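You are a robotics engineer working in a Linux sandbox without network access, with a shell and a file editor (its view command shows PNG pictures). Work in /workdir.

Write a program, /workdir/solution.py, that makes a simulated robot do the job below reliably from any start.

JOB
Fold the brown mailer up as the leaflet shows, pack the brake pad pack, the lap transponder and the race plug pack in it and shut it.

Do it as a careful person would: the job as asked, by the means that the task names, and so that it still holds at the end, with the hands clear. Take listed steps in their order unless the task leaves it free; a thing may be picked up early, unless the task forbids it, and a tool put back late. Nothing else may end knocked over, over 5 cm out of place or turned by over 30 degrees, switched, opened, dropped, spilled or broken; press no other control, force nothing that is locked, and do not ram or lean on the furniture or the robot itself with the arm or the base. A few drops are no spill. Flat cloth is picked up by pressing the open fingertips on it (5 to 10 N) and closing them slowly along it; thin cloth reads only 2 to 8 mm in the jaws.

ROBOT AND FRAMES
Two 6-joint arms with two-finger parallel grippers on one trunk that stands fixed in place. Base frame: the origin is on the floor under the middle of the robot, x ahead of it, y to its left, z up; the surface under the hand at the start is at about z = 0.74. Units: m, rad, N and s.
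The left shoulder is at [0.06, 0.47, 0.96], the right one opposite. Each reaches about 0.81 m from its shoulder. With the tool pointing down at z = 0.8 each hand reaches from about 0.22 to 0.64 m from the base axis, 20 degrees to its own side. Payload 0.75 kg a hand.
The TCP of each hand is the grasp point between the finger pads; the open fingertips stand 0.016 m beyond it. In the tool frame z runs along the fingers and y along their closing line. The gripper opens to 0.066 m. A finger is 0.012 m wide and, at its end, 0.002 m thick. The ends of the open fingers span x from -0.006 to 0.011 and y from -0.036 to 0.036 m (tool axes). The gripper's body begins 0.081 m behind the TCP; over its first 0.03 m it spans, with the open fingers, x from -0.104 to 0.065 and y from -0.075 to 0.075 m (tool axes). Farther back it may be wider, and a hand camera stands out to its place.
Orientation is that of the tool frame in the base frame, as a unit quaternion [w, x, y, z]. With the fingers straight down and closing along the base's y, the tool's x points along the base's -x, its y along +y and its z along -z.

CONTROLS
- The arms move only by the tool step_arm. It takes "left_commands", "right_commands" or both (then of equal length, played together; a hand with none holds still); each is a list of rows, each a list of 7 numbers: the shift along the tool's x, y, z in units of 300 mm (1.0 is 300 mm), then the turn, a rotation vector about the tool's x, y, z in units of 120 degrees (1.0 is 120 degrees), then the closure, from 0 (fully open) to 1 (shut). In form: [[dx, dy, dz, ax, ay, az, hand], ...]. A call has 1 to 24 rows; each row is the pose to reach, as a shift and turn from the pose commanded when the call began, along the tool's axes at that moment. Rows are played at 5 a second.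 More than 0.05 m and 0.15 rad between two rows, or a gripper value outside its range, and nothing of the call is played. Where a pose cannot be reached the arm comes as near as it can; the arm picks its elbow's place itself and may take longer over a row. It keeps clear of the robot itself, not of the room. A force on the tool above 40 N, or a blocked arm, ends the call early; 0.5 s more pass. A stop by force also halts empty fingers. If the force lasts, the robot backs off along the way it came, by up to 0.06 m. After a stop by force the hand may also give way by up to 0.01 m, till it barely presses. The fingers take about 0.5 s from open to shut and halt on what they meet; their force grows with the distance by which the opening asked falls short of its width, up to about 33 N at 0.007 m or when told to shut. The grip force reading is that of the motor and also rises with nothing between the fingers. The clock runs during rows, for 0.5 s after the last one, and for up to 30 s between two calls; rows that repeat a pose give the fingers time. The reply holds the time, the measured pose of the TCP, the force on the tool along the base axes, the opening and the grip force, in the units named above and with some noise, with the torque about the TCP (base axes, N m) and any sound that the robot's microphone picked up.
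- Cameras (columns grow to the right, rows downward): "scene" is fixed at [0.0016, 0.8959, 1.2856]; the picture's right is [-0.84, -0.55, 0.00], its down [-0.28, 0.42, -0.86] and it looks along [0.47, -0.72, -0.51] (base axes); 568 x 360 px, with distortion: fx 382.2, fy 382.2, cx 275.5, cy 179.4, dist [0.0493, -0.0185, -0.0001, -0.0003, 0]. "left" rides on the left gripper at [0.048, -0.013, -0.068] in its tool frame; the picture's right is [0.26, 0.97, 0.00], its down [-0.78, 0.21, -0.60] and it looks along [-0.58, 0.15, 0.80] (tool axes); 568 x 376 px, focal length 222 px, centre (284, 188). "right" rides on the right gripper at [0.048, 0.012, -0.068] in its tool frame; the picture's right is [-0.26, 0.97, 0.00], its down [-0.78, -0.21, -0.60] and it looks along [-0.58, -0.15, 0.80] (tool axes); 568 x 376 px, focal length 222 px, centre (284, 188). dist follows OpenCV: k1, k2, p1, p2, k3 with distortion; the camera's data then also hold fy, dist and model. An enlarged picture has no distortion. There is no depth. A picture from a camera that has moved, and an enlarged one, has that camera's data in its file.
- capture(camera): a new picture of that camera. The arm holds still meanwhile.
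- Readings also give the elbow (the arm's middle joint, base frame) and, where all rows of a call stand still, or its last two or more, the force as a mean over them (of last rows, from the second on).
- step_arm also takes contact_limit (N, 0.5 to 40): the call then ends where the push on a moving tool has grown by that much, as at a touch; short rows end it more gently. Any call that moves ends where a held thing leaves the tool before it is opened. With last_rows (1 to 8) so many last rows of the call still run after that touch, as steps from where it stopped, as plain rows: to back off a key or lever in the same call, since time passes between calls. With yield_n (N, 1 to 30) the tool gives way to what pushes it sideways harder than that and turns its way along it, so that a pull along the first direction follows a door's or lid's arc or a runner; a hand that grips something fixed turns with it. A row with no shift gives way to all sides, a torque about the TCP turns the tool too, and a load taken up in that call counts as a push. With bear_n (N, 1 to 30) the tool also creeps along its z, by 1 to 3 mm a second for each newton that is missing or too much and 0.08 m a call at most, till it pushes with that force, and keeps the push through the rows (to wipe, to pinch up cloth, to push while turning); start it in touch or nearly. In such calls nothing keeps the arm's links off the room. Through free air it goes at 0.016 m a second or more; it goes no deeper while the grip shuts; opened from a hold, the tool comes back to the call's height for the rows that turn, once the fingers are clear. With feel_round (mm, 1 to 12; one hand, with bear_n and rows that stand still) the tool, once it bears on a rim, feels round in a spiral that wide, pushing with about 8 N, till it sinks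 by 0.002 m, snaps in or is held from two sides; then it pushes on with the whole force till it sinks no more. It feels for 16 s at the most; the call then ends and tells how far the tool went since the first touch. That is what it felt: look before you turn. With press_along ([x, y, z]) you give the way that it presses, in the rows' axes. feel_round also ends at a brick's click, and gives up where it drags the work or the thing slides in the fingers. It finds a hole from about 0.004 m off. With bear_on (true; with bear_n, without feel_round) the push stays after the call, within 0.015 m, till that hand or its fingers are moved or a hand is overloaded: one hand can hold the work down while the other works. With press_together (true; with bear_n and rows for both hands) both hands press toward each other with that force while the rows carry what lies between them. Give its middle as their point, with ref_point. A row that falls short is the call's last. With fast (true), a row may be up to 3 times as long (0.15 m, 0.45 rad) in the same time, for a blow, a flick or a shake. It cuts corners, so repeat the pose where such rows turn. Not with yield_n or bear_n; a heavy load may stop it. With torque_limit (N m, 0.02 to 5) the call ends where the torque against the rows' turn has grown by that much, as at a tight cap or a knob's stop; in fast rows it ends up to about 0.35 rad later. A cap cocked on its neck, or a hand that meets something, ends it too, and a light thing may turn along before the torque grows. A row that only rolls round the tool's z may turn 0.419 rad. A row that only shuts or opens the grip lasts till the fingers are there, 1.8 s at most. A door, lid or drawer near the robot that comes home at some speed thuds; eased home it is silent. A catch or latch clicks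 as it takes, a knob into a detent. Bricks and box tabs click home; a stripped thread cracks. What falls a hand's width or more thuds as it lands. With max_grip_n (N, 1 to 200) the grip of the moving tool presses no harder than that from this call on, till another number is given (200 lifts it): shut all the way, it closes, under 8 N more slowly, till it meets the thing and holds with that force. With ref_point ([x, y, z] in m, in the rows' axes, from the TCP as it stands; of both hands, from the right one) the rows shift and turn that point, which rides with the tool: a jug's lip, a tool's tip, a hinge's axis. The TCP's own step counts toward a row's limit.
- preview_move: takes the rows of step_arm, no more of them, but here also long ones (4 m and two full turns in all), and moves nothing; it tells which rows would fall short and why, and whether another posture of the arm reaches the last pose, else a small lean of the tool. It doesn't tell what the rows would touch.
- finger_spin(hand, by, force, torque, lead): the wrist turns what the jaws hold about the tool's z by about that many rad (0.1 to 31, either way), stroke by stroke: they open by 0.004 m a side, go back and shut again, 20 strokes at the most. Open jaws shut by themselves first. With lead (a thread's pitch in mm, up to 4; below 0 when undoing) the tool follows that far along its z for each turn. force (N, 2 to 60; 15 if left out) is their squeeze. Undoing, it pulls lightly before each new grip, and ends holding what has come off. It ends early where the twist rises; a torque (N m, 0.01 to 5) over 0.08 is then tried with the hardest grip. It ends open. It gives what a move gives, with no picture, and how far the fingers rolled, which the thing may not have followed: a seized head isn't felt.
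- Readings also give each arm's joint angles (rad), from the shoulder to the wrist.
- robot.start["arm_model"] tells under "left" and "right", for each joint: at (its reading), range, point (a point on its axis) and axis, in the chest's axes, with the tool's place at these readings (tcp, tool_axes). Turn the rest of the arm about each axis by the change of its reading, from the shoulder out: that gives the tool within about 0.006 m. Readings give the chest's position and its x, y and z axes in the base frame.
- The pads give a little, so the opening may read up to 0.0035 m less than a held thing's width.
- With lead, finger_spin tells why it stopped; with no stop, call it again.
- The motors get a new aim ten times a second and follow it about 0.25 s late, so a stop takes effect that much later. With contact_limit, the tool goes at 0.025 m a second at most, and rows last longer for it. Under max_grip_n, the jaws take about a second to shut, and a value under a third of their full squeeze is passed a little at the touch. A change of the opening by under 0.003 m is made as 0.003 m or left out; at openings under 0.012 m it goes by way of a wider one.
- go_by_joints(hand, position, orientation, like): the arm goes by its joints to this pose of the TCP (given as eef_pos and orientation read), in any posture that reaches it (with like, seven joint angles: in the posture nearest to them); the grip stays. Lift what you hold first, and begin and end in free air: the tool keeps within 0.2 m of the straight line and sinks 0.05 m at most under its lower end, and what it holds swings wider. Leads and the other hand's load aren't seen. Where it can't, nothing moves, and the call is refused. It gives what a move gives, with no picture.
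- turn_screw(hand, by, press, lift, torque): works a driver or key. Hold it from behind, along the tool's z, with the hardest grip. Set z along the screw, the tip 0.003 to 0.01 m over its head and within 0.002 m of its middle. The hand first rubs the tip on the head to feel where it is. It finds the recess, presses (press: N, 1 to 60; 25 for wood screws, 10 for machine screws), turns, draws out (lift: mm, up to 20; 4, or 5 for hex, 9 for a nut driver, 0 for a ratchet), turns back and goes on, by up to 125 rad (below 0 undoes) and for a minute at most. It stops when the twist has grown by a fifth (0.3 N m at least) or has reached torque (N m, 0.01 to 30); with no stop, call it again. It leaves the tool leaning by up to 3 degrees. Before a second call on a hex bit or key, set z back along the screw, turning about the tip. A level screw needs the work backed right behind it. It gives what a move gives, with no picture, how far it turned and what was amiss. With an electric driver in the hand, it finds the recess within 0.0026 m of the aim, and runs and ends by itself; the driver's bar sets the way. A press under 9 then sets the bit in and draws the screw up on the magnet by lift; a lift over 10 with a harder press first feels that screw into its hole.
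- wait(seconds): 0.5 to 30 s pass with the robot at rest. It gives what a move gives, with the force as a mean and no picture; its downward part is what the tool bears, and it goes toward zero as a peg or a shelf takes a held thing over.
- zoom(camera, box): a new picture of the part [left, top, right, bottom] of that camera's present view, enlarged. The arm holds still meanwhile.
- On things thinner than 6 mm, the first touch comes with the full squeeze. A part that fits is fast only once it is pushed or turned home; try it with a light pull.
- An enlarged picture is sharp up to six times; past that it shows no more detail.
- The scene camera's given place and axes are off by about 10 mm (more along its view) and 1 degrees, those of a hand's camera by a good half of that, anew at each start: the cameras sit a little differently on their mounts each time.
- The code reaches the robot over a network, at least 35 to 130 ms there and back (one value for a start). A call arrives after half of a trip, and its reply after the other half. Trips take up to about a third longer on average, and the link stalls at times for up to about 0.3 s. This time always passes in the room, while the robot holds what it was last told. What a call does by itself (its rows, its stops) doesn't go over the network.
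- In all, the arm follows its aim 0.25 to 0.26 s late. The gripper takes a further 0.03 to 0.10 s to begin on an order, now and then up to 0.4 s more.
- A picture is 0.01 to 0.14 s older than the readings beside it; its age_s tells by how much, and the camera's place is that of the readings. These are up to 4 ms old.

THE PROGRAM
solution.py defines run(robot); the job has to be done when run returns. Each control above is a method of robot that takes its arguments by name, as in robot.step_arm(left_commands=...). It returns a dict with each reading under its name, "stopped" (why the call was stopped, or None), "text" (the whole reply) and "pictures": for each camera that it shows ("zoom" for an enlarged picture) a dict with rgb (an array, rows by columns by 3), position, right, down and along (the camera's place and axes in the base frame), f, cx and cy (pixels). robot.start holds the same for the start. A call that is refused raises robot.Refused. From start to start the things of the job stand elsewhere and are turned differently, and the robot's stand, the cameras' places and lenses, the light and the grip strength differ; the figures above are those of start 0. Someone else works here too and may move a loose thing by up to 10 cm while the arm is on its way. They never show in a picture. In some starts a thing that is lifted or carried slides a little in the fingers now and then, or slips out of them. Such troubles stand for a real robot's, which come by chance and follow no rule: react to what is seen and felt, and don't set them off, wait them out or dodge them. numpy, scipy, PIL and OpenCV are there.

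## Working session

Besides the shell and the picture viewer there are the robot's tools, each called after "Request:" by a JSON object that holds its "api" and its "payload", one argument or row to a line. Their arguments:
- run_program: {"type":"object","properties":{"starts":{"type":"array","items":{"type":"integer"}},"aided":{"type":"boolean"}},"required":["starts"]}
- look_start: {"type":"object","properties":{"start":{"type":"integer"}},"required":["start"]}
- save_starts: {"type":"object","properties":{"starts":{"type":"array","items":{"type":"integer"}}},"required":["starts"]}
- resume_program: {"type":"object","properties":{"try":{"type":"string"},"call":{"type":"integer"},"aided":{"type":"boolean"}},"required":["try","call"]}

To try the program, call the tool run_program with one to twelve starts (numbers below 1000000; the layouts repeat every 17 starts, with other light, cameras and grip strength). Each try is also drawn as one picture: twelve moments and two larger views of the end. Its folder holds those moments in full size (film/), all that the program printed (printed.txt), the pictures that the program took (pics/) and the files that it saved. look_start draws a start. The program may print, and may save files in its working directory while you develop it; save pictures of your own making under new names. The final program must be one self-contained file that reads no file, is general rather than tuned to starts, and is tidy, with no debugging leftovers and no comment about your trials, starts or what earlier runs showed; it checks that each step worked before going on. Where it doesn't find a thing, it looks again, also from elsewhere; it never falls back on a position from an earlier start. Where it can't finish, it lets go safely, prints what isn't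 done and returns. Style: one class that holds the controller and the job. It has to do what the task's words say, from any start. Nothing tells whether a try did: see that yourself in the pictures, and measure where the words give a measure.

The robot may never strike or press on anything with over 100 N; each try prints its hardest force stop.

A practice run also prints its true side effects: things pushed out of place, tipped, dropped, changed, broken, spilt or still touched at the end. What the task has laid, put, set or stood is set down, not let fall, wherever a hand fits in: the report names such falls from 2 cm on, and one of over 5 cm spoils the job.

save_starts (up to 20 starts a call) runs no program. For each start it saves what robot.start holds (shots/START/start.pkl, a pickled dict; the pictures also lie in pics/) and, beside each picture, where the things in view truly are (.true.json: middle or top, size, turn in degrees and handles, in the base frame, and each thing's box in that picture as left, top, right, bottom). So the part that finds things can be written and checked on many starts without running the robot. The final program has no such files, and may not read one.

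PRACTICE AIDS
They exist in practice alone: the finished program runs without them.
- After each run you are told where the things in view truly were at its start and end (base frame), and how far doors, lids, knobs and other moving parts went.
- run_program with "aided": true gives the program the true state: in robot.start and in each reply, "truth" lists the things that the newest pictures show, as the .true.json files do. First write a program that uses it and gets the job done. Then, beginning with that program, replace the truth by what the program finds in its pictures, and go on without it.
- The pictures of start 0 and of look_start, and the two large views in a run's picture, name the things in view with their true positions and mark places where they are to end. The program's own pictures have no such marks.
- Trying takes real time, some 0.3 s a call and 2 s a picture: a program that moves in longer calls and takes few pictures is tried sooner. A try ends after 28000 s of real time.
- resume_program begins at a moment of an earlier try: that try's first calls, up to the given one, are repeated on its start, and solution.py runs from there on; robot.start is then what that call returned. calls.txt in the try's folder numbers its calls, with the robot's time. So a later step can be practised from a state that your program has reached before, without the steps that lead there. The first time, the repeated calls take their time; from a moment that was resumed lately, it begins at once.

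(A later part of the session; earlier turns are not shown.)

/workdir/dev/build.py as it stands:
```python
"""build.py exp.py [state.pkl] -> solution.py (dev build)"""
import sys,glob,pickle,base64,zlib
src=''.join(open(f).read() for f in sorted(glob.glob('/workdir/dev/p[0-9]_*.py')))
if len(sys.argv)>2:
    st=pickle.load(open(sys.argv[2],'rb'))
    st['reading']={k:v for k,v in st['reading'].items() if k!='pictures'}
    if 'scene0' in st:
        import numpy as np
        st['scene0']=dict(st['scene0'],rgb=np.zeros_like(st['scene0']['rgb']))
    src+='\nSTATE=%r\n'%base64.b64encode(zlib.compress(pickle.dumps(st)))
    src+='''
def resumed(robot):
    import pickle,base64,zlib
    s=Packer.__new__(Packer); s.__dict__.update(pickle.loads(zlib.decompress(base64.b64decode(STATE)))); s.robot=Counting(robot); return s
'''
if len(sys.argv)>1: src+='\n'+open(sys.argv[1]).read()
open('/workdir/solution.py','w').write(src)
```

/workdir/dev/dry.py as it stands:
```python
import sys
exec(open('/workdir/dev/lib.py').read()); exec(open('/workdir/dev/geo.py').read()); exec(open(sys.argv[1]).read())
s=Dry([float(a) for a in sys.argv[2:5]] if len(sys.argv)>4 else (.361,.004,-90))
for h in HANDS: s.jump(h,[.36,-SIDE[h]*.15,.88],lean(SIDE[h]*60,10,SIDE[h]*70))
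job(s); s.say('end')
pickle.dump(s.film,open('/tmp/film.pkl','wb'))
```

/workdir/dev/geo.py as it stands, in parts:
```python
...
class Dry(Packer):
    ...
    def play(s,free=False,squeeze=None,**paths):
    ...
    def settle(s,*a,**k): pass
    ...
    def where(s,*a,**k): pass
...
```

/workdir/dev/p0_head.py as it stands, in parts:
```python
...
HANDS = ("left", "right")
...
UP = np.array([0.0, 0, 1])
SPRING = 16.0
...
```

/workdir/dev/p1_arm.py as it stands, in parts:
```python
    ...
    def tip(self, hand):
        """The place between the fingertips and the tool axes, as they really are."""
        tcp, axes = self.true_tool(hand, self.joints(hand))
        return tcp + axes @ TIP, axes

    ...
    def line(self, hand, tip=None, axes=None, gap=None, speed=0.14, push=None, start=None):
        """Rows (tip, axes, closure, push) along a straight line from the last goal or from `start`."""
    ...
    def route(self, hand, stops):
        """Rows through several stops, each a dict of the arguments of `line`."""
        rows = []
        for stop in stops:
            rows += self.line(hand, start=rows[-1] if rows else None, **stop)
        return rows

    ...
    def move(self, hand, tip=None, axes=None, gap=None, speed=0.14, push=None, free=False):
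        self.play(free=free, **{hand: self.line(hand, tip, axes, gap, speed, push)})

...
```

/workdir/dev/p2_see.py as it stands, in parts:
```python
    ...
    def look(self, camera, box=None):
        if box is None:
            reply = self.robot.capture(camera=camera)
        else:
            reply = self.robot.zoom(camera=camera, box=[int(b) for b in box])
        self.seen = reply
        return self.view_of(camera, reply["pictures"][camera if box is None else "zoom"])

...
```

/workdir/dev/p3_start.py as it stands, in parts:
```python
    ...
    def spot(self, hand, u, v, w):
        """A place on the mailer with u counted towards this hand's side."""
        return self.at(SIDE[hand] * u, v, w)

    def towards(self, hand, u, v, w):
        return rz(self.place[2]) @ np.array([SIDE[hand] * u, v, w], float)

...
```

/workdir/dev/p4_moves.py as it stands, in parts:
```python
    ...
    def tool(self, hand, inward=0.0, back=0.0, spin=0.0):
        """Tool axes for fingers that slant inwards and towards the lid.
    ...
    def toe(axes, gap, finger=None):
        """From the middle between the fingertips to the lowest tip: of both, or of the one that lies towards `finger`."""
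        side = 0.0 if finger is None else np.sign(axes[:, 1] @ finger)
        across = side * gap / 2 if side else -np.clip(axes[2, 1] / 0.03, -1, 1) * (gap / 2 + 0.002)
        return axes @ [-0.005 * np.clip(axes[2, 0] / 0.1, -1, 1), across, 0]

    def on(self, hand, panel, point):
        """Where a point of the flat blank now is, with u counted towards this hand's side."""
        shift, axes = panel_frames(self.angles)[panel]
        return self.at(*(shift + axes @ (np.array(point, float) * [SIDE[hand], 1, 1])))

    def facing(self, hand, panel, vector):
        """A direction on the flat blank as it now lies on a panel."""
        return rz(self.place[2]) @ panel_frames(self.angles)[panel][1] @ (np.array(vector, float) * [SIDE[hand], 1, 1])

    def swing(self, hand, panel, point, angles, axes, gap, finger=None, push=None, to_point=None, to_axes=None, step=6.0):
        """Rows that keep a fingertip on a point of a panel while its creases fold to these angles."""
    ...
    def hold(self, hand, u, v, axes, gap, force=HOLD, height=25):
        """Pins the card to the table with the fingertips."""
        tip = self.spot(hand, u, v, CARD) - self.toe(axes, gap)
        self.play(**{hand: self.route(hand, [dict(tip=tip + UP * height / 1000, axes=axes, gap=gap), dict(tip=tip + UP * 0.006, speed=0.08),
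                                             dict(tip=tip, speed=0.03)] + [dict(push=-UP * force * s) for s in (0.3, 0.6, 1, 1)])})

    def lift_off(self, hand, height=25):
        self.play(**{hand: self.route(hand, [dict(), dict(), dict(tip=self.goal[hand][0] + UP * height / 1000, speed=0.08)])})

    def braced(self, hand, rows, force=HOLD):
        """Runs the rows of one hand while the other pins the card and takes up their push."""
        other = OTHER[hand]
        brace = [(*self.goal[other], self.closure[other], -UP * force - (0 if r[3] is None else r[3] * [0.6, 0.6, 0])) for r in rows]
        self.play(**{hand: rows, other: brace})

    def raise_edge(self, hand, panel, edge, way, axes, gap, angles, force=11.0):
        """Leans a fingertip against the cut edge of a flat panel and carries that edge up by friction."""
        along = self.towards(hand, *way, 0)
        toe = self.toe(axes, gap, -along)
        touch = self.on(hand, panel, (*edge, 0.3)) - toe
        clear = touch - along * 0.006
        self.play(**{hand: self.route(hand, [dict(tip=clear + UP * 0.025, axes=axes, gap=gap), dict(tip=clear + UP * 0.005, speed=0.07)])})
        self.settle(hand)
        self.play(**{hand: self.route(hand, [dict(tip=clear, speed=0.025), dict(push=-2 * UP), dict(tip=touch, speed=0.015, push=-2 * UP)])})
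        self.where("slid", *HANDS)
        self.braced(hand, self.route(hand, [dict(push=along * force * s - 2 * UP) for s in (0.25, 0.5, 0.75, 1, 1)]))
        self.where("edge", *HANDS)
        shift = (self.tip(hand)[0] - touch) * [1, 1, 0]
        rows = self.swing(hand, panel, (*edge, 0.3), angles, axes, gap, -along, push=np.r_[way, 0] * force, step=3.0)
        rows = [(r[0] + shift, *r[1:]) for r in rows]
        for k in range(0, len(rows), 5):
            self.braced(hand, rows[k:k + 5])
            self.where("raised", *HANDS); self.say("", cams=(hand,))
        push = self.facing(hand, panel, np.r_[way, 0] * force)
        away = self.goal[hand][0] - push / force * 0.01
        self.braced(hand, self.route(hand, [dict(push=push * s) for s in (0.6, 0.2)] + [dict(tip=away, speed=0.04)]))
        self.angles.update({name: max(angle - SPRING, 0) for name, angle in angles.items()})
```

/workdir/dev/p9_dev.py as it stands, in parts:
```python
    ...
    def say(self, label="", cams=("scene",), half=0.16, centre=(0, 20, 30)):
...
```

```bash
cd /workdir && cat dev/geo.py dev/lib.py dev/pics.py; ls runs; ls start0/pics
```

```text
# dev only: hand and box geometry for clearance checks and drawings
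from scipy.spatial import ConvexHull
def boxpts(x,y,z): return np.array([(a,b,c) for a in x for b in y for c in z],float)
def hand_parts(hand,gap):
    g=gap*500; P={}
    for s,n in ((-1,'f-'),(1,'f+')):
        P[n]=np.vstack([boxpts((-2.5,7.5),(s*g,s*(g+2)),(16,)),boxpts((-19,22),(s*(g+5),s*(g+26)),(-35,)),boxpts((-19,22),(s*(g+7),s*(g+28)),(-60,))])
        P[n+'c']=boxpts((-20,22),(s*(g+4),s*(g+32)),(-60,-85))
    P['rail']=boxpts((-24,26),(-75,75),(-81,-108))
    P['house']=np.vstack([boxpts((-104,-60),(-23,23),(-81,-125)),boxpts((-25,),(-23,23),(-105,-135))])
    c=MOUNT[hand][0]*1000
    P['cam']=np.vstack([boxpts((42,65),(c[1]-13,c[1]+13),(-65,-90))])
    P['wrist']=boxpts((-30,35),(-30,30),(-108,-225))
    return {k:v/1000 for k,v in P.items()}
def draw_hand(im,view,hand,tip,axes,gap,col=(0,255,0)):
    for n,p in hand_parts(hand,gap).items():
        px=project(view,tip+(p-TIP)@axes.T)[0]
        cv2.polylines(im,[cv2.convexHull(px.astype(np.int32))],True,col,1)

def planes(p):
    return ConvexHull(p).equations
def cloud(p,step=.005):
    h=ConvexHull(p); out=[]
    for t in p[h.simplices]:
        n=int(max(np.linalg.norm(t[0]-t[1]),np.linalg.norm(t[0]-t[2]),np.linalg.norm(t[1]-t[2]))/step)+1
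        out+=[t[0]+(t[1]-t[0])*i/n+(t[2]-t[0])*j/n for i in range(n+1) for j in range(n+1-i)]
    return np.unique(np.round(np.array(out)/step*2),axis=0)*step/2
_pp={}
def panel_cloud(n):
    if n not in _pp:
        o=np.array(PANELS[n][3],float); pts=[]
        for a,b in zip(o,np.roll(o,-1,0)):
            k=int(np.linalg.norm(b-a)/2)+1; pts+=[a+(b-a)*i/k for i in range(k)]
        pts+=[(u,v) for u in np.arange(o[:,0].min(),o[:,0].max(),5) for v in np.arange(o[:,1].min(),o[:,1].max(),5) if cv2.pointPolygonTest(o.astype('f4'),(float(u),float(v)),False)>0]
        _pp[n]=np.c_[np.array(pts),np.full(len(pts),CARD/2)]
    return _pp[n]
_hp={}
def parts(hand,gap):
    k=(hand,round(gap,3))
    if k not in _hp: _hp[k]={n:(planes(p),p,cloud(p,.008)) for n,p in hand_parts(hand,gap).items()}
    return _hp[k]
def dist(eq,pts): return (pts@eq[:,:3].T+eq[:,3]).max(1).min()
from scipy.spatial import cKDTree
class Dry(Packer):
    """runs the job's motions on ideal arms and reports reach and clearance"""
    def __init__(s,place,start=5):
        Packer.__init__(s,Fake(shot(start))); s.place=np.array([place[0],place[1],np.radians(place[2])])
        s.q={h:Packer.joints(s,h) for h in HANDS}; s.worst={}; s.track=[]; s.label='start'; s.rows=0; s.film=[]; s.reading=dict(s.reading)
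    def joints(s,h): return s.q[h] if hasattr(s,'q') else Packer.joints(s,h)
    def note(s,k,d):
        s.worst[k]=min(s.worst.get(k,9),d)
    def check(s,angles):
        F=panel_frames(angles); o,R=s.frame(); clouds={}
        for h in HANDS:
            tcp,A,pts,_=chain(h,s.q[h]); P=parts(h,FULL_OPEN*(1-s.closure[h]))
            clouds[h]=np.vstack([tcp+c@A.T for _,_,c in P.values()])
            for pn in PANELS:
                w=o+(F[pn][0]+panel_cloud(pn)@F[pn][1].T)@R.T/1000; l=(w-tcp)@A
                if np.linalg.norm(l-[0,0,-.07],axis=1).min()>.17: continue
                for n,(eq,_,_) in P.items(): s.note((h[0],n[:1] if n[0]=='f' else n,pn),dist(eq,l)-.0014)
            for n,(_,p,c) in P.items():
                w=tcp+c@A.T
                if n[0]!='f': s.note((h[0],n,'TABLE'),w[:,2].min()-TABLE)
                s.note((h[0],n,'PLATFORM'),np.maximum(w[:,0]-.185,w[:,2]-.845).min())
            s.note((h[0],'q4',''),abs(s.q[h][4])*.04); s.note((h[0],'reach',''),.603-np.linalg.norm(pts[3]-pts[0]))
            s.note((h[0],'limit',''),np.minimum(s.q[h]-JOINT_LOW,JOINT_HIGH-s.q[h]).min()*.1)
        s.note(('hands','',''),cKDTree(clouds['left']).query(clouds['right'])[0].min()-.015)
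        s.film.append((s.label,dict(angles),{h:(s.q[h].copy(),s.closure[h]) for h in HANDS},s.place.copy()))
    def play(s,free=False,squeeze=None,**paths):
        n=max(len(r) for r in paths.values()); s.rows+=n+2.5
        for k in range(n):
            ang=s.angles
            for h,rows in paths.items():
                r=rows[min(k,len(rows)-1)]; q=s.joints_for(h,r[0],r[1],s.q[h])
                if q is None: s.note((h[0],'UNREACHABLE',''),-1)
                else:
                    if np.abs(q-s.q[h]).max()>.6: s.note((h[0],'FLIP',''),-np.abs(q-s.q[h]).max()/1000)
                    s.q[h]=q
                s.goal[h],s.closure[h]=r[:2],r[2]
                s.reading[h+'_gripper_width']=FULL_OPEN*(1-r[2])
                ang=next((a for t,a in s.track if np.linalg.norm(t-r[0])<1e-7),ang)
            s.check(ang)
        s.track=[]
    def swing(s,hand,panel,point,angles,*a,**k):
        before=dict(s.angles); rows=Packer.swing(s,hand,panel,point,angles,*a,**k)
        for i,r in enumerate(rows):
            f=(i+1)/len(rows); s.track.append((r[0],{n:before[n]+f*(s.angles[n]-before[n]) for n in before}))
        return rows
    def send(s,steps,squeeze=None): s.rows+=len(steps)+2.5
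    def jump(s,hand,tip,axes,near=None):
        s.q[hand]=s.joints_for(hand,np.asarray(tip,float),axes,s.q[hand] if near is None else near); s.goal[hand]=(np.asarray(tip,float),axes)
    def settle(s,*a,**k): pass
    def reach_goal(s,*a,**k): pass
    def where(s,*a,**k): pass
    def dump(s,*a,**k): pass
    def say(s,label='',*a,**k):
        bad=[(k,d) for k,d in s.worst.items() if d<(.012 if k[1]!='f' else -.0005 if k[2]=='floor' else .003)]
        print('%-14s t=%3.0f'%(label,s.rows*.2),'; '.join('%s %.0f'%(' '.join(x for x in k if x),d*1000) for k,d in sorted(bad,key=lambda x:x[1])[:9]))
        s.worst={}; s.label=label
def sketch(frame,az=-60,el=30,size=380,scale=.95):
    label,angles,hands,place=frame; F=panel_frames(angles); R=rz(place[2]); o=np.array([place[0],place[1],TABLE])
    C=(rz(np.radians(az+90))@rx(np.radians(90-el))); faces=[]
    for n in PANELS:
        faces.append((F[n][0]+np.c_[np.array(PANELS[n][3]),np.full(len(PANELS[n][3]),1.4)]@F[n][1].T,(215,170,115)))
    for h,(q,c) in hands.items():
        tcp,A=chain(h,q)[:2]
        for n,p in hand_parts(h,FULL_OPEN*(1-c)).items():
            w=(tcp+p@A.T-o)@R*1000; faces+=[(w[t],(90,110,200) if h=='left' else (90,170,110)) for t in ConvexHull(p).simplices]
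    im=np.full((size,size,3),245.); zb=np.full((size,size),-1e9); Y,X=np.mgrid[:size,:size]
    for p,col in faces:
        c=(p-[0,10,80])@C*scale; px=np.c_[size/2+c[:,0],size/2-c[:,1]]; nrm=unit(np.cross(c-c.mean(0),np.roll(c,-1,0)-c.mean(0)).sum(0))
        if abs(nrm[2])<.02: continue
        m=np.zeros((size,size),'u1'); cv2.fillPoly(m,[np.round(px).astype('i4')],1)
        if len(p)>3: cv2.polylines(m,[np.round(px).astype('i4')],True,2)
        z=c[0,2]-(nrm[0]*(X-size/2-c[0,0])+nrm[1]*(size/2-Y-c[0,1]))/nrm[2]; k=(m>0)&(z>zb); zb[k]=z[k]
        im[k]=np.array(col)*(.55+.45*abs(nrm@unit([.3,.5,.8]))); im[k&(m==2)]=40
    im=im.astype('u1'); cv2.putText(im,label,(3,14),0,.45,(0,0,0),1); return im
import glob,pickle,json
exec(''.join(open(f).read() for f in sorted(glob.glob('/workdir/dev/p[0-9]_*.py'))))
class Fake:
    Refused=Exception
    def __init__(s,start): s.start=start
def shot(n): return pickle.load(open(f'/workdir/shots/{n}/start.pkl','rb'))
def true0(n):
    d={}
    for c in ['scene','left','right']:
        for t in json.load(open(f'/workdir/shots/{n}/pics/000_{c}.true.json'))['things']: d[t['name']]=t
    return d
def save(f,im): cv2.imwrite(f,np.ascontiguousarray(np.clip(im,0,255).astype('u1')[...,::-1]))
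def tile(ims,n):
    h=max(i.shape[0] for i in ims);w=max(i.shape[1] for i in ims); W=np.zeros((h*((len(ims)+n-1)//n),w*n,3),'u1')
    for k,i in enumerate(ims): W[k//n*h:k//n*h+i.shape[0],k%n*w:k%n*w+i.shape[1]]=np.clip(i,0,255)
    return W
"""pics.py run first count cols [scale] : montage of the run's pictures (negative first counts from the end)"""
import sys,glob,cv2,numpy as np
run=glob.glob('/workdir/runs/%03d_*'%int(sys.argv[1]))[0]; fs=sorted(glob.glob(run+'/pics/*.png'),key=lambda f:int(f.split('/')[-1].split('_')[0]))
if len(sys.argv)>6: fs=[f for f in fs if any(k in f for k in sys.argv[6].split(','))]
a=int(sys.argv[2]); n=int(sys.argv[3]); c=int(sys.argv[4]); sc=float(sys.argv[5]) if len(sys.argv)>5 else 1
fs=fs[a:][:n]; ims=[cv2.resize(cv2.imread(f),None,fx=sc,fy=sc,interpolation=cv2.INTER_AREA) for f in fs]
h=max(i.shape[0] for i in ims);w=max(i.shape[1] for i in ims); W=np.zeros((h*((len(ims)+c-1)//c),w*c,3),'u1')
for k,(i,f) in enumerate(zip(ims,fs)):
    i=(255*(i/255.)**.8).astype('u1'); cv2.putText(i,f.split('/')[-1][:-4],(3,14),0,.45,(0,255,255),1); W[k//c*h:k//c*h+i.shape[0],k%c*w:k%c*w+i.shape[1]]=i
cv2.imwrite('/tmp/a.png',W)
002_start1
003_start5
004_start5
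005_start5
006_start5
007_start5
008_start5
009_start5
010_start5
011_start5
012_start5
013_start5
014_start5
015_start5
016_start5
017_start5
018_start5
019_start5
020_start5
021_start5
000_left.json
000_left.png
000_right.json
000_right.png
000_scene.json
000_scene.png
```

View /workdir/start0/pics/000_scene.png

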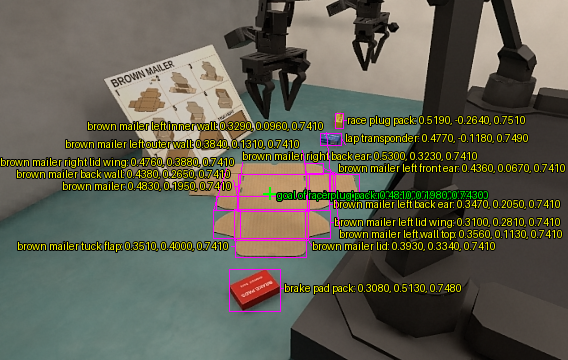

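Request:
{"api": "resume_program", "payload": {
  "try": "015_start5",
  "call": 30,
  "aided": true
}}

```text
start 5: the program ran to its end; ended at 76 s after 37 calls; force stops 0; side effects: post box is still touched; picture: runs/022_start5/film.png
truly, at the start (base frame, m): brown mailer middle [0.361, 0.004, 0.741], turned -90.0 degrees; brake pad pack middle [0.498, 0.306, 0.748], turned 74.0 degrees; brown mailer inside top [0.365, 0.004, 0.743], turned -90.0 degrees; lap transponder middle [0.56, -0.348, 0.749], turned 84.0 degrees; race plug pack middle [0.412, -0.36, 0.751], turned 53.0 degrees; brown mailer left outer wall middle [0.362, 0.122, 0.741], turned to -0.0 degrees (shut 90.0, open 0.0); brown mailer left front ear middle [0.28, 0.113, 0.741], turned to -0.0 degrees (shut 90.0, open 0.0); brown mailer front wall middle [0.278, 0.005, 0.741], turned to 0.0 degrees (shut 90.0, open 0.0); brown mailer left wall top middle [0.363, 0.155, 0.741], turned to 0.0 degrees (shut 90.0, open 0.0); brown mailer left back ear middle [0.444, 0.112, 0.741], turned to 0.0 degrees (shut 90.0, open 0.0); brown mailer back wall middle [0.445, 0.003, 0.741], turned to -0.0 degrees (shut 90.0, open 0.0); brown mailer left inner wall middle [0.363, 0.187, 0.741], turned to 0.0 degrees (shut 90.0, open 0.0); brown mailer right outer wall middle [0.361, -0.114, 0.741], turned to -0.0 degrees (shut 90.0, open 0.0); brown mailer right front ear middle [0.279, -0.104, 0.741], turned to -0.0 degrees (shut 90.0, open 0.0); brown mailer left lid wing middle [0.528, 0.101, 0.741], turned to 0.0 degrees (shut 90.0, open 0.0); brown mailer lid middle [0.527, 0.003, 0.741], turned to -0.0 degrees (shut 90.0, open 0.0)
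truly, at the end (base frame, m): brown mailer middle [0.394, 0.004, 0.741], turned -90.0 degrees; brake pad pack middle [0.498, 0.306, 0.748], turned 74.0 degrees; brown mailer inside top [0.398, 0.004, 0.743], turned -90.0 degrees; lap transponder middle [0.56, -0.348, 0.749], turned 84.0 degrees; race plug pack middle [0.412, -0.36, 0.751], turned 53.0 degrees; brown mailer back wall middle [0.477, 0.003, 0.742], turned to 0.0 degrees (shut 90.0, open 0.0); brown mailer front wall middle [0.31, 0.005, 0.742], turned to 0.0 degrees (shut 90.0, open 0.0); brown mailer left outer wall middle [0.394, 0.122, 0.742], turned to 0.0 degrees (shut 90.0, open 0.0); brown mailer left back ear middle [0.477, 0.112, 0.742], turned to 0.0 degrees (shut 90.0, open 0.0); brown mailer left front ear middle [0.312, 0.113, 0.742], turned to 0.0 degrees (shut 90.0, open 0.0); brown mailer right outer wall middle [0.393, -0.114, 0.742], turned to 0.1 degrees (shut 90.0, open 0.0); brown mailer right back ear middle [0.475, -0.105, 0.742], turned to 0.0 degrees (shut 90.0, open 0.0); brown mailer left wall top middle [0.395, 0.155, 0.742], turned to -0.0 degrees (shut 90.0, open 0.0); brown mailer right front ear middle [0.311, -0.104, 0.742], turned to 0.0 degrees (shut 90.0, open 0.0); brown mailer lid middle [0.559, 0.003, 0.742], turned to -0.0 degrees (shut 90.0, open 0.0); brown mailer right wall top middle [0.392, -0.147, 0.742], turned to 0.0 degrees (shut 90.0, open 0.0)
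truly, parts that move: brown mailer left outer wall turns from 90 (shut) to 0 (open) degrees: -0 at the start, -0 to -0 on the way, 0 at the end; brown mailer left front ear turns from 90 (shut) to 0 (open) degrees: -0 at the start, -0 to -0 on the way, 0 at the end; brown mailer front wall turns from 90 (shut) to 0 (open) degrees: 0 at the start, 0 to 9.7 on the way, 0 at the end; brown mailer left wall top turns from 90 (shut) to 0 (open) degrees: 0 at the start, 0 to 0 on the way, -0 at the end; brown mailer left back ear turns from 90 (shut) to 0 (open) degrees: 0 at the start, 0 to 0 on the way, 0 at the end; brown mailer back wall turns from 90 (shut) to 0 (open) degrees: -0 at the start, -0 to -0 on the way, 0 at the end; brown mailer left inner wall turns from 90 (shut) to 0 (open) degrees: 0 at the start, 0 to 0 on the way, -0 at the end; brown mailer right outer wall turns from 90 (shut) to 0 (open) degrees: -0 at the start, -0 to 0.1 on the way, 0.1 at the end
1.3 F[ 5. -7. -3.] r [-19.5  20.1   5.5]/[-0.3 -1.9  0. ] g50.0 F[-5.  9. 10.]
   raised l [-24.8 -82.6  16.6]/[-2.3  2.8 -5.4] g51.3 F[ 5. -6. -9.] r [-19.8  20.6   5.2]/[-0.6 -1.4 -0.2] g49.6 F[-1.  6. 19.]
[ t=50] FW=10 | M [1. 1. 1.] -0.7 t0 | l [-24.8 -82.6  16.6]/[-2.3  2.8 -5.4] r [-19.8  20.6   5.2]/[-0.6 -1.4 -0.2]
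   raised l [-38.5 -51.3  32.3]/[-16.   28.5  -4. ] g50.0 F[ 1. -0. -7.] r [-19.9  20.4   5.3]/[-0.6 -1.6 -0.1] g49.6 F[-0.  6. 17.]
[ t=51]  | M [1. 1. 1.] -0.7 t0 | l [-38.5 -51.3  32.3]/[-16.   28.5  -4. ] r [-19.9  20.4   5.3]/[-0.6 -1.6 -0.1]
   raised l [-37.4 -50.5  40.2]/[-14.9  22.2  -6.2] g50.0 F[ 1. -1. -8.] r [-20.1  20.5   5.2]/[-0.8 -1.5 -0.2] g49.6 F[ 4.  2. 18.]
[ t=53]  | M [1. 1. 1.] -0.7 t0 | l [-37.4 -50.5  40.2]/[-14.9  22.2  -6.2] r [-20.1  20.5   5.2]/[-0.8 -1.5 -0.2]
[raised t=54]  | M [1. 1. 1.] -0.7 t0 | l [-22.4 -78.6  52.4]/[ 0.1  1.6 -0.6] r [-20.1  20.2   5.3]/[-0.8 -1.8 -0.1]
   swung l [-21.4 -57.6  54.2]/[ 0.6 -0.3  0.1] g50.0 F[10.  4. -6.] r [-20.1  20.2   5.3]/[-0.9 -1.8 -0.1] g49.6 F[-9.  8. 11.]
push [0. 0. 0.]
[at 60 t=58]  | M [1. 1. 1.] -0.7 t0 | l [-21.4 -57.6  54.2]/[ 0.6 -0.3  0.1] r [-20.1  20.2   5.3]/[-0.9 -1.8 -0.1]
[off 60 t=60]  | M [1. 1. 1.] -0.7 t0 | l [-21.7 -73.6  35.8]/[ 0.3  0.  -1. ] r [-20.1  20.2   5.3]/[-0.8 -1.8 -0.1]
   swung l [-19.9 -32.9  62. ]/[2.1 1.6 1. ] g50.0 F[-9. -4.  3.] r [-20.1  20.2   5.3]/[-0.8 -1.8 -0.1] g49.6 F[-10.   7.  12.]
push [-1.2859  2.1642  1.5047]
[at 90 t=66]  | M [1. 1. 1.] -0.7 t0 | l [-22.  -34.8  60.8]/[ 0.  -0.2 -0.1] r [-20.1  20.2   5.3]/[-0.8 -1.8 -0.1]
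[off 90 t=68]  | M [1. 1. 1.] -0.7 t0 | l [-21.4 -57.5  52.6]/[ 0.6 -0.2 -1.4] r [-20.1  20.2   5.3]/[-0.8 -1.8 -0.1]
   swung l [-21.1 -26.7  60.2]/[ 0.9 -0.2 -0.2] g50.0 F[-9. -4.  4.] r [-20.1  20.2   5.3]/[-0.8 -1.8 -0.1] g49.6 F[-10.   8.  10.]
push [0. 0. 0.]
[at 100 t=70]  | M [1. 1. 1.] -0.7 t0 | l [-21.1 -26.7  60.2]/[ 0.9 -0.2 -0.2] r [-20.1  20.2   5.3]/[-0.8 -1.8 -0.1]
[off 100 t=72]  | M [1. 1. 1.] -0.7 t0 | l [-21.4 -50.6  57. ]/[ 0.6 -0.5 -0.7] r [-20.1  20.2   5.3]/[-0.8 -1.8 -0.1]
   swung l [-21.7 -18.1  59.2]/[0.3 0.6 0.5] g50.0 F[-9. -5.  2.] r [-20.1  20.2   5.3]/[-0.8 -1.8 -0.1] g49.6 F[-9.  8. 11.]
push [0. 0. 0.]
[at 110 t=74]  | M [1. 1. 1.] -0.7 t0 | l [-21.7 -18.1  59.2]/[0.3 0.6 0.5] r [-20.1  20.2   5.3]/[-0.8 -1.8 -0.1]
[off 110 t=76]  | M [1. 1. 1.] -0.7 t0 | l [-22.4 -42.7  58.9]/[-0.4 -0.3 -1.1] r [-20.1  20.2   5.3]/[-0.8 -1.8 -0.1]
DUMP up t 75.5 calls 37
```

```bash
cd /workdir && head -20 runs/022_start5/printed.txt; python3 dev/pics.py 22 -12 4 2 1
```

```text
[ready t=38]  | l [-47.8 -96.5  60.5]/[ 2.2 -1.5  0.5] r [12.7 30.2 70.4]/[2.7 0.2 0.4]
[hold t=40]  | l [-48.4 -95.8  60.4]/[ 1.6 -0.8  0.4] r [-20.5  21.8   5.1]/[-1.2 -0.2 -0.4]
   slid l [-20.9 -92.    6. ]/[ 1.1 -3.3 -0.8] g50.0 F[-10.  -5.   7.] r [-20.5  21.8   5.1]/[-1.2 -0.2 -0.4] g50.0 F[ 6. -5. 22.]
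   edge l [-22.5 -87.1   6.3]/[-0.5  1.6 -0.5] g51.3 F[ 5. -7. -3.] r [-19.5  20.1   5.5]/[-0.3 -1.9  0. ] g50.0 F[-5.  9. 10.]
   raised l [-24.8 -82.6  16.6]/[-2.3  2.8 -5.4] g51.3 F[ 5. -6. -9.] r [-19.8  20.6   5.2]/[-0.6 -1.4 -0.2] g49.6 F[-1.  6. 19.]
[ t=50] FW=10 | M [1. 1. 1.] -0.7 t0 | l [-24.8 -82.6  16.6]/[-2.3  2.8 -5.4] r [-19.8  20.6   5.2]/[-0.6 -1.4 -0.2]
   raised l [-38.5 -51.3  32.3]/[-16.   28.5  -4. ] g50.0 F[ 1. -0. -7.] r [-19.9  20.4   5.3]/[-0.6 -1.6 -0.1] g49.6 F[-0.  6. 17.]
[ t=51]  | M [1. 1. 1.] -0.7 t0 | l [-38.5 -51.3  32.3]/[-16.   28.5  -4. ] r [-19.9  20.4   5.3]/[-0.6 -1.6 -0.1]
   raised l [-37.4 -50.5  40.2]/[-14.9  22.2  -6.2] g50.0 F[ 1. -1. -8.] r [-20.1  20.5   5.2]/[-0.8 -1.5 -0.2] g49.6 F[ 4.  2. 18.]
[ t=53]  | M [1. 1. 1.] -0.7 t0 | l [-37.4 -50.5  40.2]/[-14.9  22.2  -6.2] r [-20.1  20.5   5.2]/[-0.8 -1.5 -0.2]
[raised t=54]  | M [1. 1. 1.] -0.7 t0 | l [-22.4 -78.6  52.4]/[ 0.1  1.6 -0.6] r [-20.1  20.2   5.3]/[-0.8 -1.8 -0.1]
   swung l [-21.4 -57.6  54.2]/[ 0.6 -0.3  0.1] g50.0 F[10.  4. -6.] r [-20.1  20.2   5.3]/[-0.9 -1.8 -0.1] g49.6 F[-9.  8. 11.]
push [0. 0. 0.]
[at 60 t=58]  | M [1. 1. 1.] -0.7 t0 | l [-21.4 -57.6  54.2]/[ 0.6 -0.3  0.1] r [-20.1  20.2   5.3]/[-0.9 -1.8 -0.1]
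[off 60 t=60]  | M [1. 1. 1.] -0.7 t0 | l [-21.7 -73.6  35.8]/[ 0.3  0.  -1. ] r [-20.1  20.2   5.3]/[-0.8 -1.8 -0.1]
   swung l [-19.9 -32.9  62. ]/[2.1 1.6 1. ] g50.0 F[-9. -4.  3.] r [-20.1  20.2   5.3]/[-0.8 -1.8 -0.1] g49.6 F[-10.   7.  12.]
push [-1.2859  2.1642  1.5047]
[at 90 t=66]  | M [1. 1. 1.] -0.7 t0 | l [-22.  -34.8  60.8]/[ 0.  -0.2 -0.1] r [-20.1  20.2   5.3]/[-0.8 -1.8 -0.1]
[off 90 t=68]  | M [1. 1. 1.] -0.7 t0 | l [-21.4 -57.5  52.6]/[ 0.6 -0.2 -1.4] r [-20.1  20.2   5.3]/[-0.8 -1.8 -0.1]
   swung l [-21.1 -26.7  60.2]/[ 0.9 -0.2 -0.2] g50.0 F[-9. -4.  4.] r [-20.1  20.2   5.3]/[-0.8 -1.8 -0.1] g49.6 F[-10.   8.  10.]
```

View /tmp/a.png

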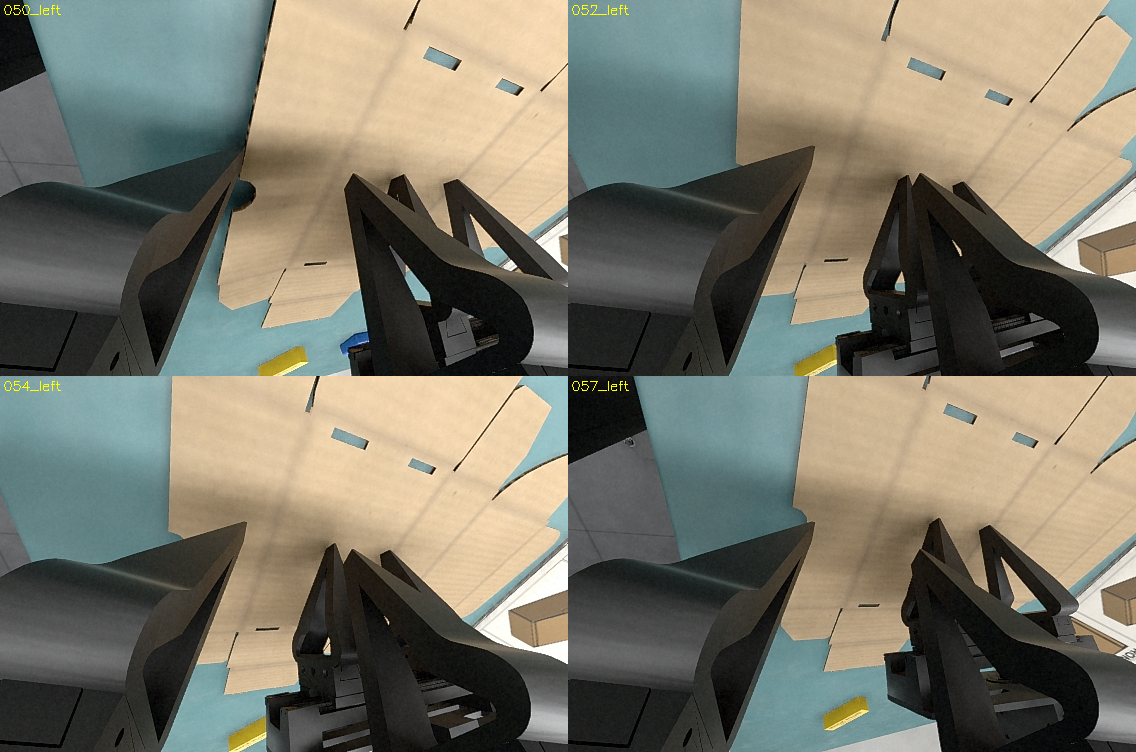

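```bash
cd /workdir && cat > dev/e6.py <<'E'
def job(s):
    L,R='left','right'
    s.play(left=s.line(L,s.spot(L,50,-95,60),s.tool(L,0,6,0),gap=.066),right=s.line(R,s.spot(R,10,30,70),s.tool(R,30,0,0),gap=.04))
    s.hold(R,-12,22,s.tool(R,36,0,0),.05)
    s.say('hold',cams=())
    gap=.066; f=s.towards(L,0,-1,0); U=24; along=-f
    A=s.tool(L,0,5,0); toe=s.toe(A,gap,f)
    touch=s.spot(L,U,-112.8,0)-toe; clear=touch-along*.005
    s.play(left=s.route(L,[dict(tip=clear+UP*.025,axes=A,gap=gap),dict(tip=clear+UP*.005,speed=.07)]))
    s.settle(L)
    s.play(left=s.route(L,[dict(tip=clear,speed=.025),dict(push=-6*UP),dict(tip=touch,speed=.015,push=-6*UP)]))
    s.where('slid',L,R)
    s.braced(L,s.route(L,[dict(push=along*12*k-8*UP) for k in (.25,.5,.75,1,1)]))
    s.where('edge',L,R); s.look(L,[164,105,404,264])
    rows=s.swing(L,'front',(U,-112.8,0),{'front':8},A,gap,f,push=(0,10,0),to_axes=s.tool(L,0,32,0),step=1.6)
    s.braced(L,rows); s.where('r8',L,R); s.look(L,[164,105,404,264]); s.say('',cams=(L,))
    B=s.tool(L,0,32,0)
    rows=s.swing(L,'front',(U,-112.8,0),{'front':20},B,gap,f,push=(0,9,0),step=3)
    s.braced(L,rows); s.where('r20',L,R); s.look(L,[164,105,404,264]); s.say('',cams=(L,))
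    rows=s.swing(L,'front',(U,-112.8,0),{'front':40},B,gap,f,push=(0,6,0),step=3)
    s.braced(L,rows); s.where('r40',L,R); s.look(L,[164,105,404,264]); s.say('',cams=(L,))
def run(robot):
    s=resumed(robot); job(s)
E
python3 dev/build.py dev/e6.py runs/015_start5/moved.pkl
```

```text
(no output)
```

Request:
{"api": "resume_program", "payload": {
  "try": "015_start5",
  "call": 30,
  "aided": true
}}

```text
start 5: the program ran to its end; ended at 53 s after 18 calls; force stops 0; side effects: post box is still touched; picture: runs/023_start5/film.png
truly, at the start (base frame, m): brown mailer middle [0.361, 0.004, 0.741], turned -90.0 degrees; brake pad pack middle [0.498, 0.306, 0.748], turned 74.0 degrees; brown mailer inside top [0.365, 0.004, 0.743], turned -90.0 degrees; lap transponder middle [0.56, -0.348, 0.749], turned 84.0 degrees; race plug pack middle [0.412, -0.36, 0.751], turned 53.0 degrees; brown mailer left outer wall middle [0.362, 0.122, 0.741], turned to -0.0 degrees (shut 90.0, open 0.0); brown mailer left front ear middle [0.28, 0.113, 0.741], turned to -0.0 degrees (shut 90.0, open 0.0); brown mailer front wall middle [0.278, 0.005, 0.741], turned to 0.0 degrees (shut 90.0, open 0.0); brown mailer left wall top middle [0.363, 0.155, 0.741], turned to 0.0 degrees (shut 90.0, open 0.0); brown mailer left back ear middle [0.444, 0.112, 0.741], turned to 0.0 degrees (shut 90.0, open 0.0); brown mailer back wall middle [0.445, 0.003, 0.741], turned to -0.0 degrees (shut 90.0, open 0.0); brown mailer left inner wall middle [0.363, 0.187, 0.741], turned to 0.0 degrees (shut 90.0, open 0.0); brown mailer right outer wall middle [0.361, -0.114, 0.741], turned to -0.0 degrees (shut 90.0, open 0.0); brown mailer right front ear middle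 [0.279, -0.104, 0.741], turned to -0.0 degrees (shut 90.0, open 0.0); brown mailer left lid wing middle [0.528, 0.101, 0.741], turned to 0.0 degrees (shut 90.0, open 0.0); brown mailer lid middle [0.527, 0.003, 0.741], turned to -0.0 degrees (shut 90.0, open 0.0)
truly, at the end (base frame, m): brown mailer middle [0.393, 0.004, 0.741], turned -90.0 degrees; brake pad pack middle [0.498, 0.306, 0.748], turned 74.0 degrees; brown mailer inside top [0.397, 0.004, 0.743], turned -90.0 degrees; lap transponder middle [0.56, -0.348, 0.749], turned 84.0 degrees; race plug pack middle [0.412, -0.36, 0.751], turned 53.0 degrees; brown mailer back wall middle [0.477, 0.004, 0.742], turned to 0.0 degrees (shut 90.0, open 0.0); brown mailer front wall middle [0.31, 0.004, 0.742], turned to 0.5 degrees (shut 90.0, open 0.0); brown mailer left front ear middle [0.311, 0.112, 0.742], turned to 0.0 degrees (shut 90.0, open 0.0); brown mailer left outer wall middle [0.393, 0.122, 0.742], turned to 0.0 degrees (shut 90.0, open 0.0); brown mailer left back ear middle [0.475, 0.113, 0.742], turned to 0.0 degrees (shut 90.0, open 0.0); brown mailer right outer wall middle [0.393, -0.114, 0.742], turned to 0.1 degrees (shut 90.0, open 0.0); brown mailer right back ear middle [0.475, -0.105, 0.742], turned to 0.0 degrees (shut 90.0, open 0.0); brown mailer left wall top middle [0.393, 0.155, 0.742], turned to 0.0 degrees (shut 90.0, open 0.0); brown mailer lid middle [0.558, 0.004, 0.742], turned to -0.0 degrees (shut 90.0, open 0.0); brown mailer right front ear middle [0.311, -0.105, 0.742], turned to 0.0 degrees (shut 90.0, open 0.0); brown mailer right wall top middle [0.393, -0.147, 0.742], turned to 0.0 degrees (shut 90.0, open 0.0)
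truly, parts that move: brown mailer left outer wall turns from 90 (shut) to 0 (open) degrees: -0 at the start, -0 to 0.1 on the way, 0 at the end; brown mailer left front ear turns from 90 (shut) to 0 (open) degrees: -0 at the start, -0 to -0 on the way, 0 at the end; brown mailer front wall turns from 90 (shut) to 0 (open) degrees: 0 at the start, 0 to 5.6 on the way, 0.5 at the end; brown mailer left wall top turns from 90 (shut) to 0 (open) degrees: 0 at the start, 0 to 0 on the way, 0 at the end; brown mailer left back ear turns from 90 (shut) to 0 (open) degrees: 0 at the start, 0 to 0 on the way, 0 at the end; brown mailer back wall turns from 90 (shut) to 0 (open) degrees: -0 at the start, -0 to -0 on the way, 0 at the end; brown mailer left inner wall turns from 90 (shut) to 0 (open) degrees: 0 at the start, 0 to 0 on the way, -0 at the end; brown mailer right outer wall turns from 90 (shut) to 0 (open) degrees: -0 at the start, -0 to 0.1 on the way, 0.1 at the end
[hold t=40]  | l [-47.8 -96.8  60.4]/[ 2.2 -1.8  0.4] r [-16.9  21.2   5.5]/[-0.8 -0.8 -0.3]
   slid l [-22.8 -85.    1.8]/[ 1.2 -5.  -1. ] g66.0 F[-9. -6.  9.] r [-16.9  21.4   5.4]/[-0.9 -0.6 -0.4] g50.0 F[ 11. -11.  25.]
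   edge l [-24.5 -80.2   2.1]/[-0.5 -0.3 -0.7] g64.6 F[-10. -15.   3.] r [-16.2  21.7   5.7]/[-0.1 -0.3  0. ] g49.0 F[-11.  17.  10.]
   r8 l [-26.2 -80.5  22.3]/[-2.2  3.9 -3.3] g66.0 F[13. -3. -8.] r [-16.2  22.1   5.6]/[-0.2  0.1 -0.1] g49.6 F[ 7. -0. 21.]
[ t=50] FW=6 | M [ 1. -0.  1.] -0.7 t0 | l [-26.2 -80.5  22.3]/[-2.2  3.9 -3.3] r [-16.2  22.1   5.6]/[-0.2  0.1 -0.1]
   r20 l [-36.2 -57.   36.7]/[-12.2  24.8  -0.9] g66.0 F[ 2. -0. -7.] r [-16.1  21.4   5.5]/[-0.  -0.6 -0.3] g50.0 F[-5.  9. 11.]
[ t=51]  | M [ 1. -0.  1.] -0.7 t0 | l [-36.2 -57.   36.7]/[-12.2  24.8  -0.9] r [-16.1  21.4   5.5]/[-0.  -0.6 -0.3]
   r40 l [-31.1 -59.8  52.2]/[-7.1 12.2 -3.4] g66.0 F[ 2.  0. -7.] r [-16.2  21.5   5.5]/[-0.2 -0.5 -0.2] g50.0 F[-3.  5. 16.]
[ t=53]  | M [ 1. -0.  1.] -0.7 t0 | l [-31.1 -59.8  52.2]/[-7.1 12.2 -3.4] r [-16.2  21.5   5.5]/[-0.2 -0.5 -0.2]
```

```bash
cd /workdir && python3 dev/pics.py 23 0 4 2 1 zoom; ls runs/023_start5/pics | tail -20
```

```text
038_right.json
038_right.png
049_zoom.json
049_zoom.png
051_zoom.json
051_zoom.png
052_left.json
052_left.png
054_zoom.json
054_zoom.png
055_left.json
055_left.png
058_zoom.json
058_zoom.png
059_left.json
059_left.png
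```

View /tmp/a.png

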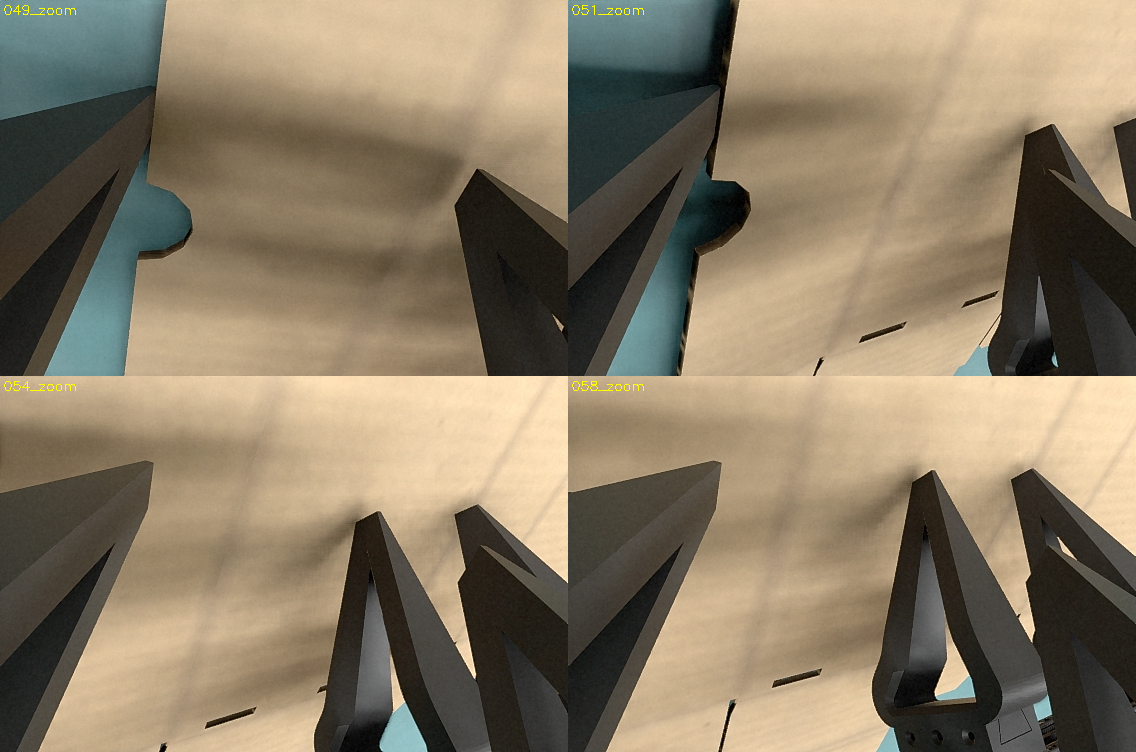

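```bash
cd /workdir && python3 - <<'E'
import cv2,numpy as np
ims=[]
for f,c in (('049',(150,120)),('051',(150,120))):
    i=cv2.imread(f'runs/023_start5/pics/{f}_zoom.png'); i=(255*(i/255.)**.55).astype('u1')
    ims.append(cv2.resize(i[c[1]-70:c[1]+70,c[0]-60:c[0]+60],None,fx=4.5,fy=4.5,interpolation=cv2.INTER_CUBIC))
cv2.imwrite('/tmp/a.png',np.hstack(ims))
E
cat runs/023_start5/pics/051_zoom.json; tail -22 runs/023_start5/calls.txt | cut -c1-200
```

```text
{"position": [0.2485, 0.0702, 0.8268], "right": [0.8174, 0.2998, 0.4919], "down": [-0.1091, -0.7579, 0.6432], "along": [0.5656, -0.5795, -0.5867], "f": 524.5, "cx": 284.0, "cy": 196.3, "age_s": 0.024}27 35.8 s step_arm
28 35.8 s capture
29 35.9 s capture
30 36.2 s capture
31 37.8 s step_arm
32 40.4 s step_arm
33 41.8 s step_arm
34 42.7 s step_arm
35 43.7 s step_arm
36 44.7 s step_arm
37 46.3 s step_arm
38 47.9 s step_arm
39 47.9 s zoom
40 49.5 s step_arm
41 49.6 s zoom
42 49.7 s capture
43 51.1 s step_arm
44 51.2 s zoom
45 51.3 s capture
46 53.3 s step_arm
47 53.4 s zoom
48 53.4 s capture
```

View /tmp/a.png

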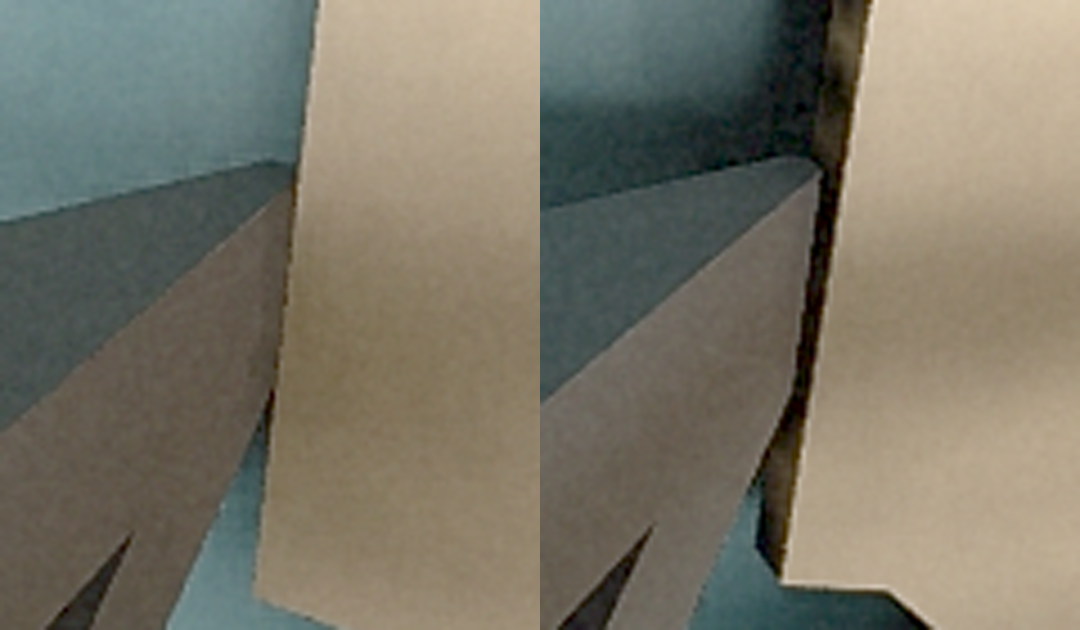

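```bash
cd /workdir && python3 - <<'E'
import re
s=open('dev/p4_moves.py').read()
i=s.index('    def raise_edge')
s=s[:i]+'''    def raise_edge(self, hand, panel, edge, axes, gap, angles, force=9.0):
        """Leans a fingertip against the outer cut edge of a flat panel and carries that edge up by friction."""
        along = self.towards(hand, -1, 0, 0)
        touch = self.on(hand, panel, (*edge, 0)) - self.toe(axes, gap, -along)
        clear = touch - along * 0.006
        self.play(**{hand: self.route(hand, [dict(tip=clear + UP * 0.025, axes=axes, gap=gap), dict(tip=clear + UP * 0.005, speed=0.07)])})
        self.settle(hand)
        self.play(**{hand: self.route(hand, [dict(tip=clear, speed=0.025), dict(push=-2 * UP), dict(tip=touch, speed=0.015, push=-2 * UP)])})
        self.braced(hand, self.route(hand, [dict(push=along * force * s - 2 * UP) for s in (0.25, 0.5, 0.75, 1, 1)]))
        self.where("edge", *HANDS)
        shift = (self.tip(hand)[0] - touch) * [1, 1, 0]
        rows = self.swing(hand, panel, (*edge, 0), angles, axes, gap, -along, push=(-force, 0, 0), step=4.0)
        self.braced(hand, [(r[0] + shift, *r[1:]) for r in rows])
        self.where("raised", *HANDS); self.say("", cams=(hand,))
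        push = self.facing(hand, panel, (-force, 0, 0))
        away = self.goal[hand][0] - push / force * 0.012
        self.braced(hand, self.route(hand, [dict(push=push * s) for s in (0.6, 0.2)] + [dict(tip=away, speed=0.04)]))
        self.angles.update({name: max(angle - SPRING, 0) for name, angle in angles.items()})
'''
open('dev/p4_moves.py','w').write(s)
E
cat > dev/e6.py <<'E'
def job(s):
    L,R='left','right'
    A=s.tool(R,12,0,90)
    s.play(left=s.line(L,s.spot(L,35,-78,50),s.tool(L,20,0,0),gap=.05),right=s.line(R,s.spot(R,120,-78,60),A,gap=.066))
    s.hold(L,35,-78,s.tool(L,20,0,0),.05)
    s.say('hold',cams=())
    s.raise_edge(R,'right front ear',(134.5,-78),A,.066,{'right front ear':45})
    s.say('ear',cams=(R,))
    s.lift_off(L,40); s.move(R,s.spot(R,190,-40,60))
    s.hold(L,10,0,s.tool(L,20,0,0),.06)
    s.raise_edge(R,'right inner',(210.5,0),A,.066,{'right outer':30})
    s.say('inner',cams=(R,))
    s.lift_off(L,40); s.move(R,s.spot(R,210,0,110)); B=s.tool(R,20,0,90)
    s.move(R,s.spot(R,130,176,70),B)
    s.hold(L,45,176,s.tool(L,30,0,0),.06)
    s.raise_edge(R,'right wing',(126.9,176),B,.066,{'right wing':45})
    s.say('wing',cams=(R,))
def run(robot):
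    s=resumed(robot); job(s)
E
python3 dev/dry.py dev/e6.py .39 0 -90; python3 dev/build.py dev/e6.py runs/015_start5/moved.pkl
```

```text
hold           t=  6 l f front -0
               t= 13 hands -11; r f right front ear -1; l f front -0
ear            t= 15 hands -11; r f right front ear -0; l f front -0
               t= 27 hands -9; r f right inner -1; l f front -0
inner          t= 28 r f right inner -0
               t= 44 l UNREACHABLE -1000; r f right wing -1; r limit 2; r reach 4; l limit 8
wing           t= 45 l UNREACHABLE -1000; r f right wing -0; r limit 2; r reach 4; l limit 8
end            t= 45 
```

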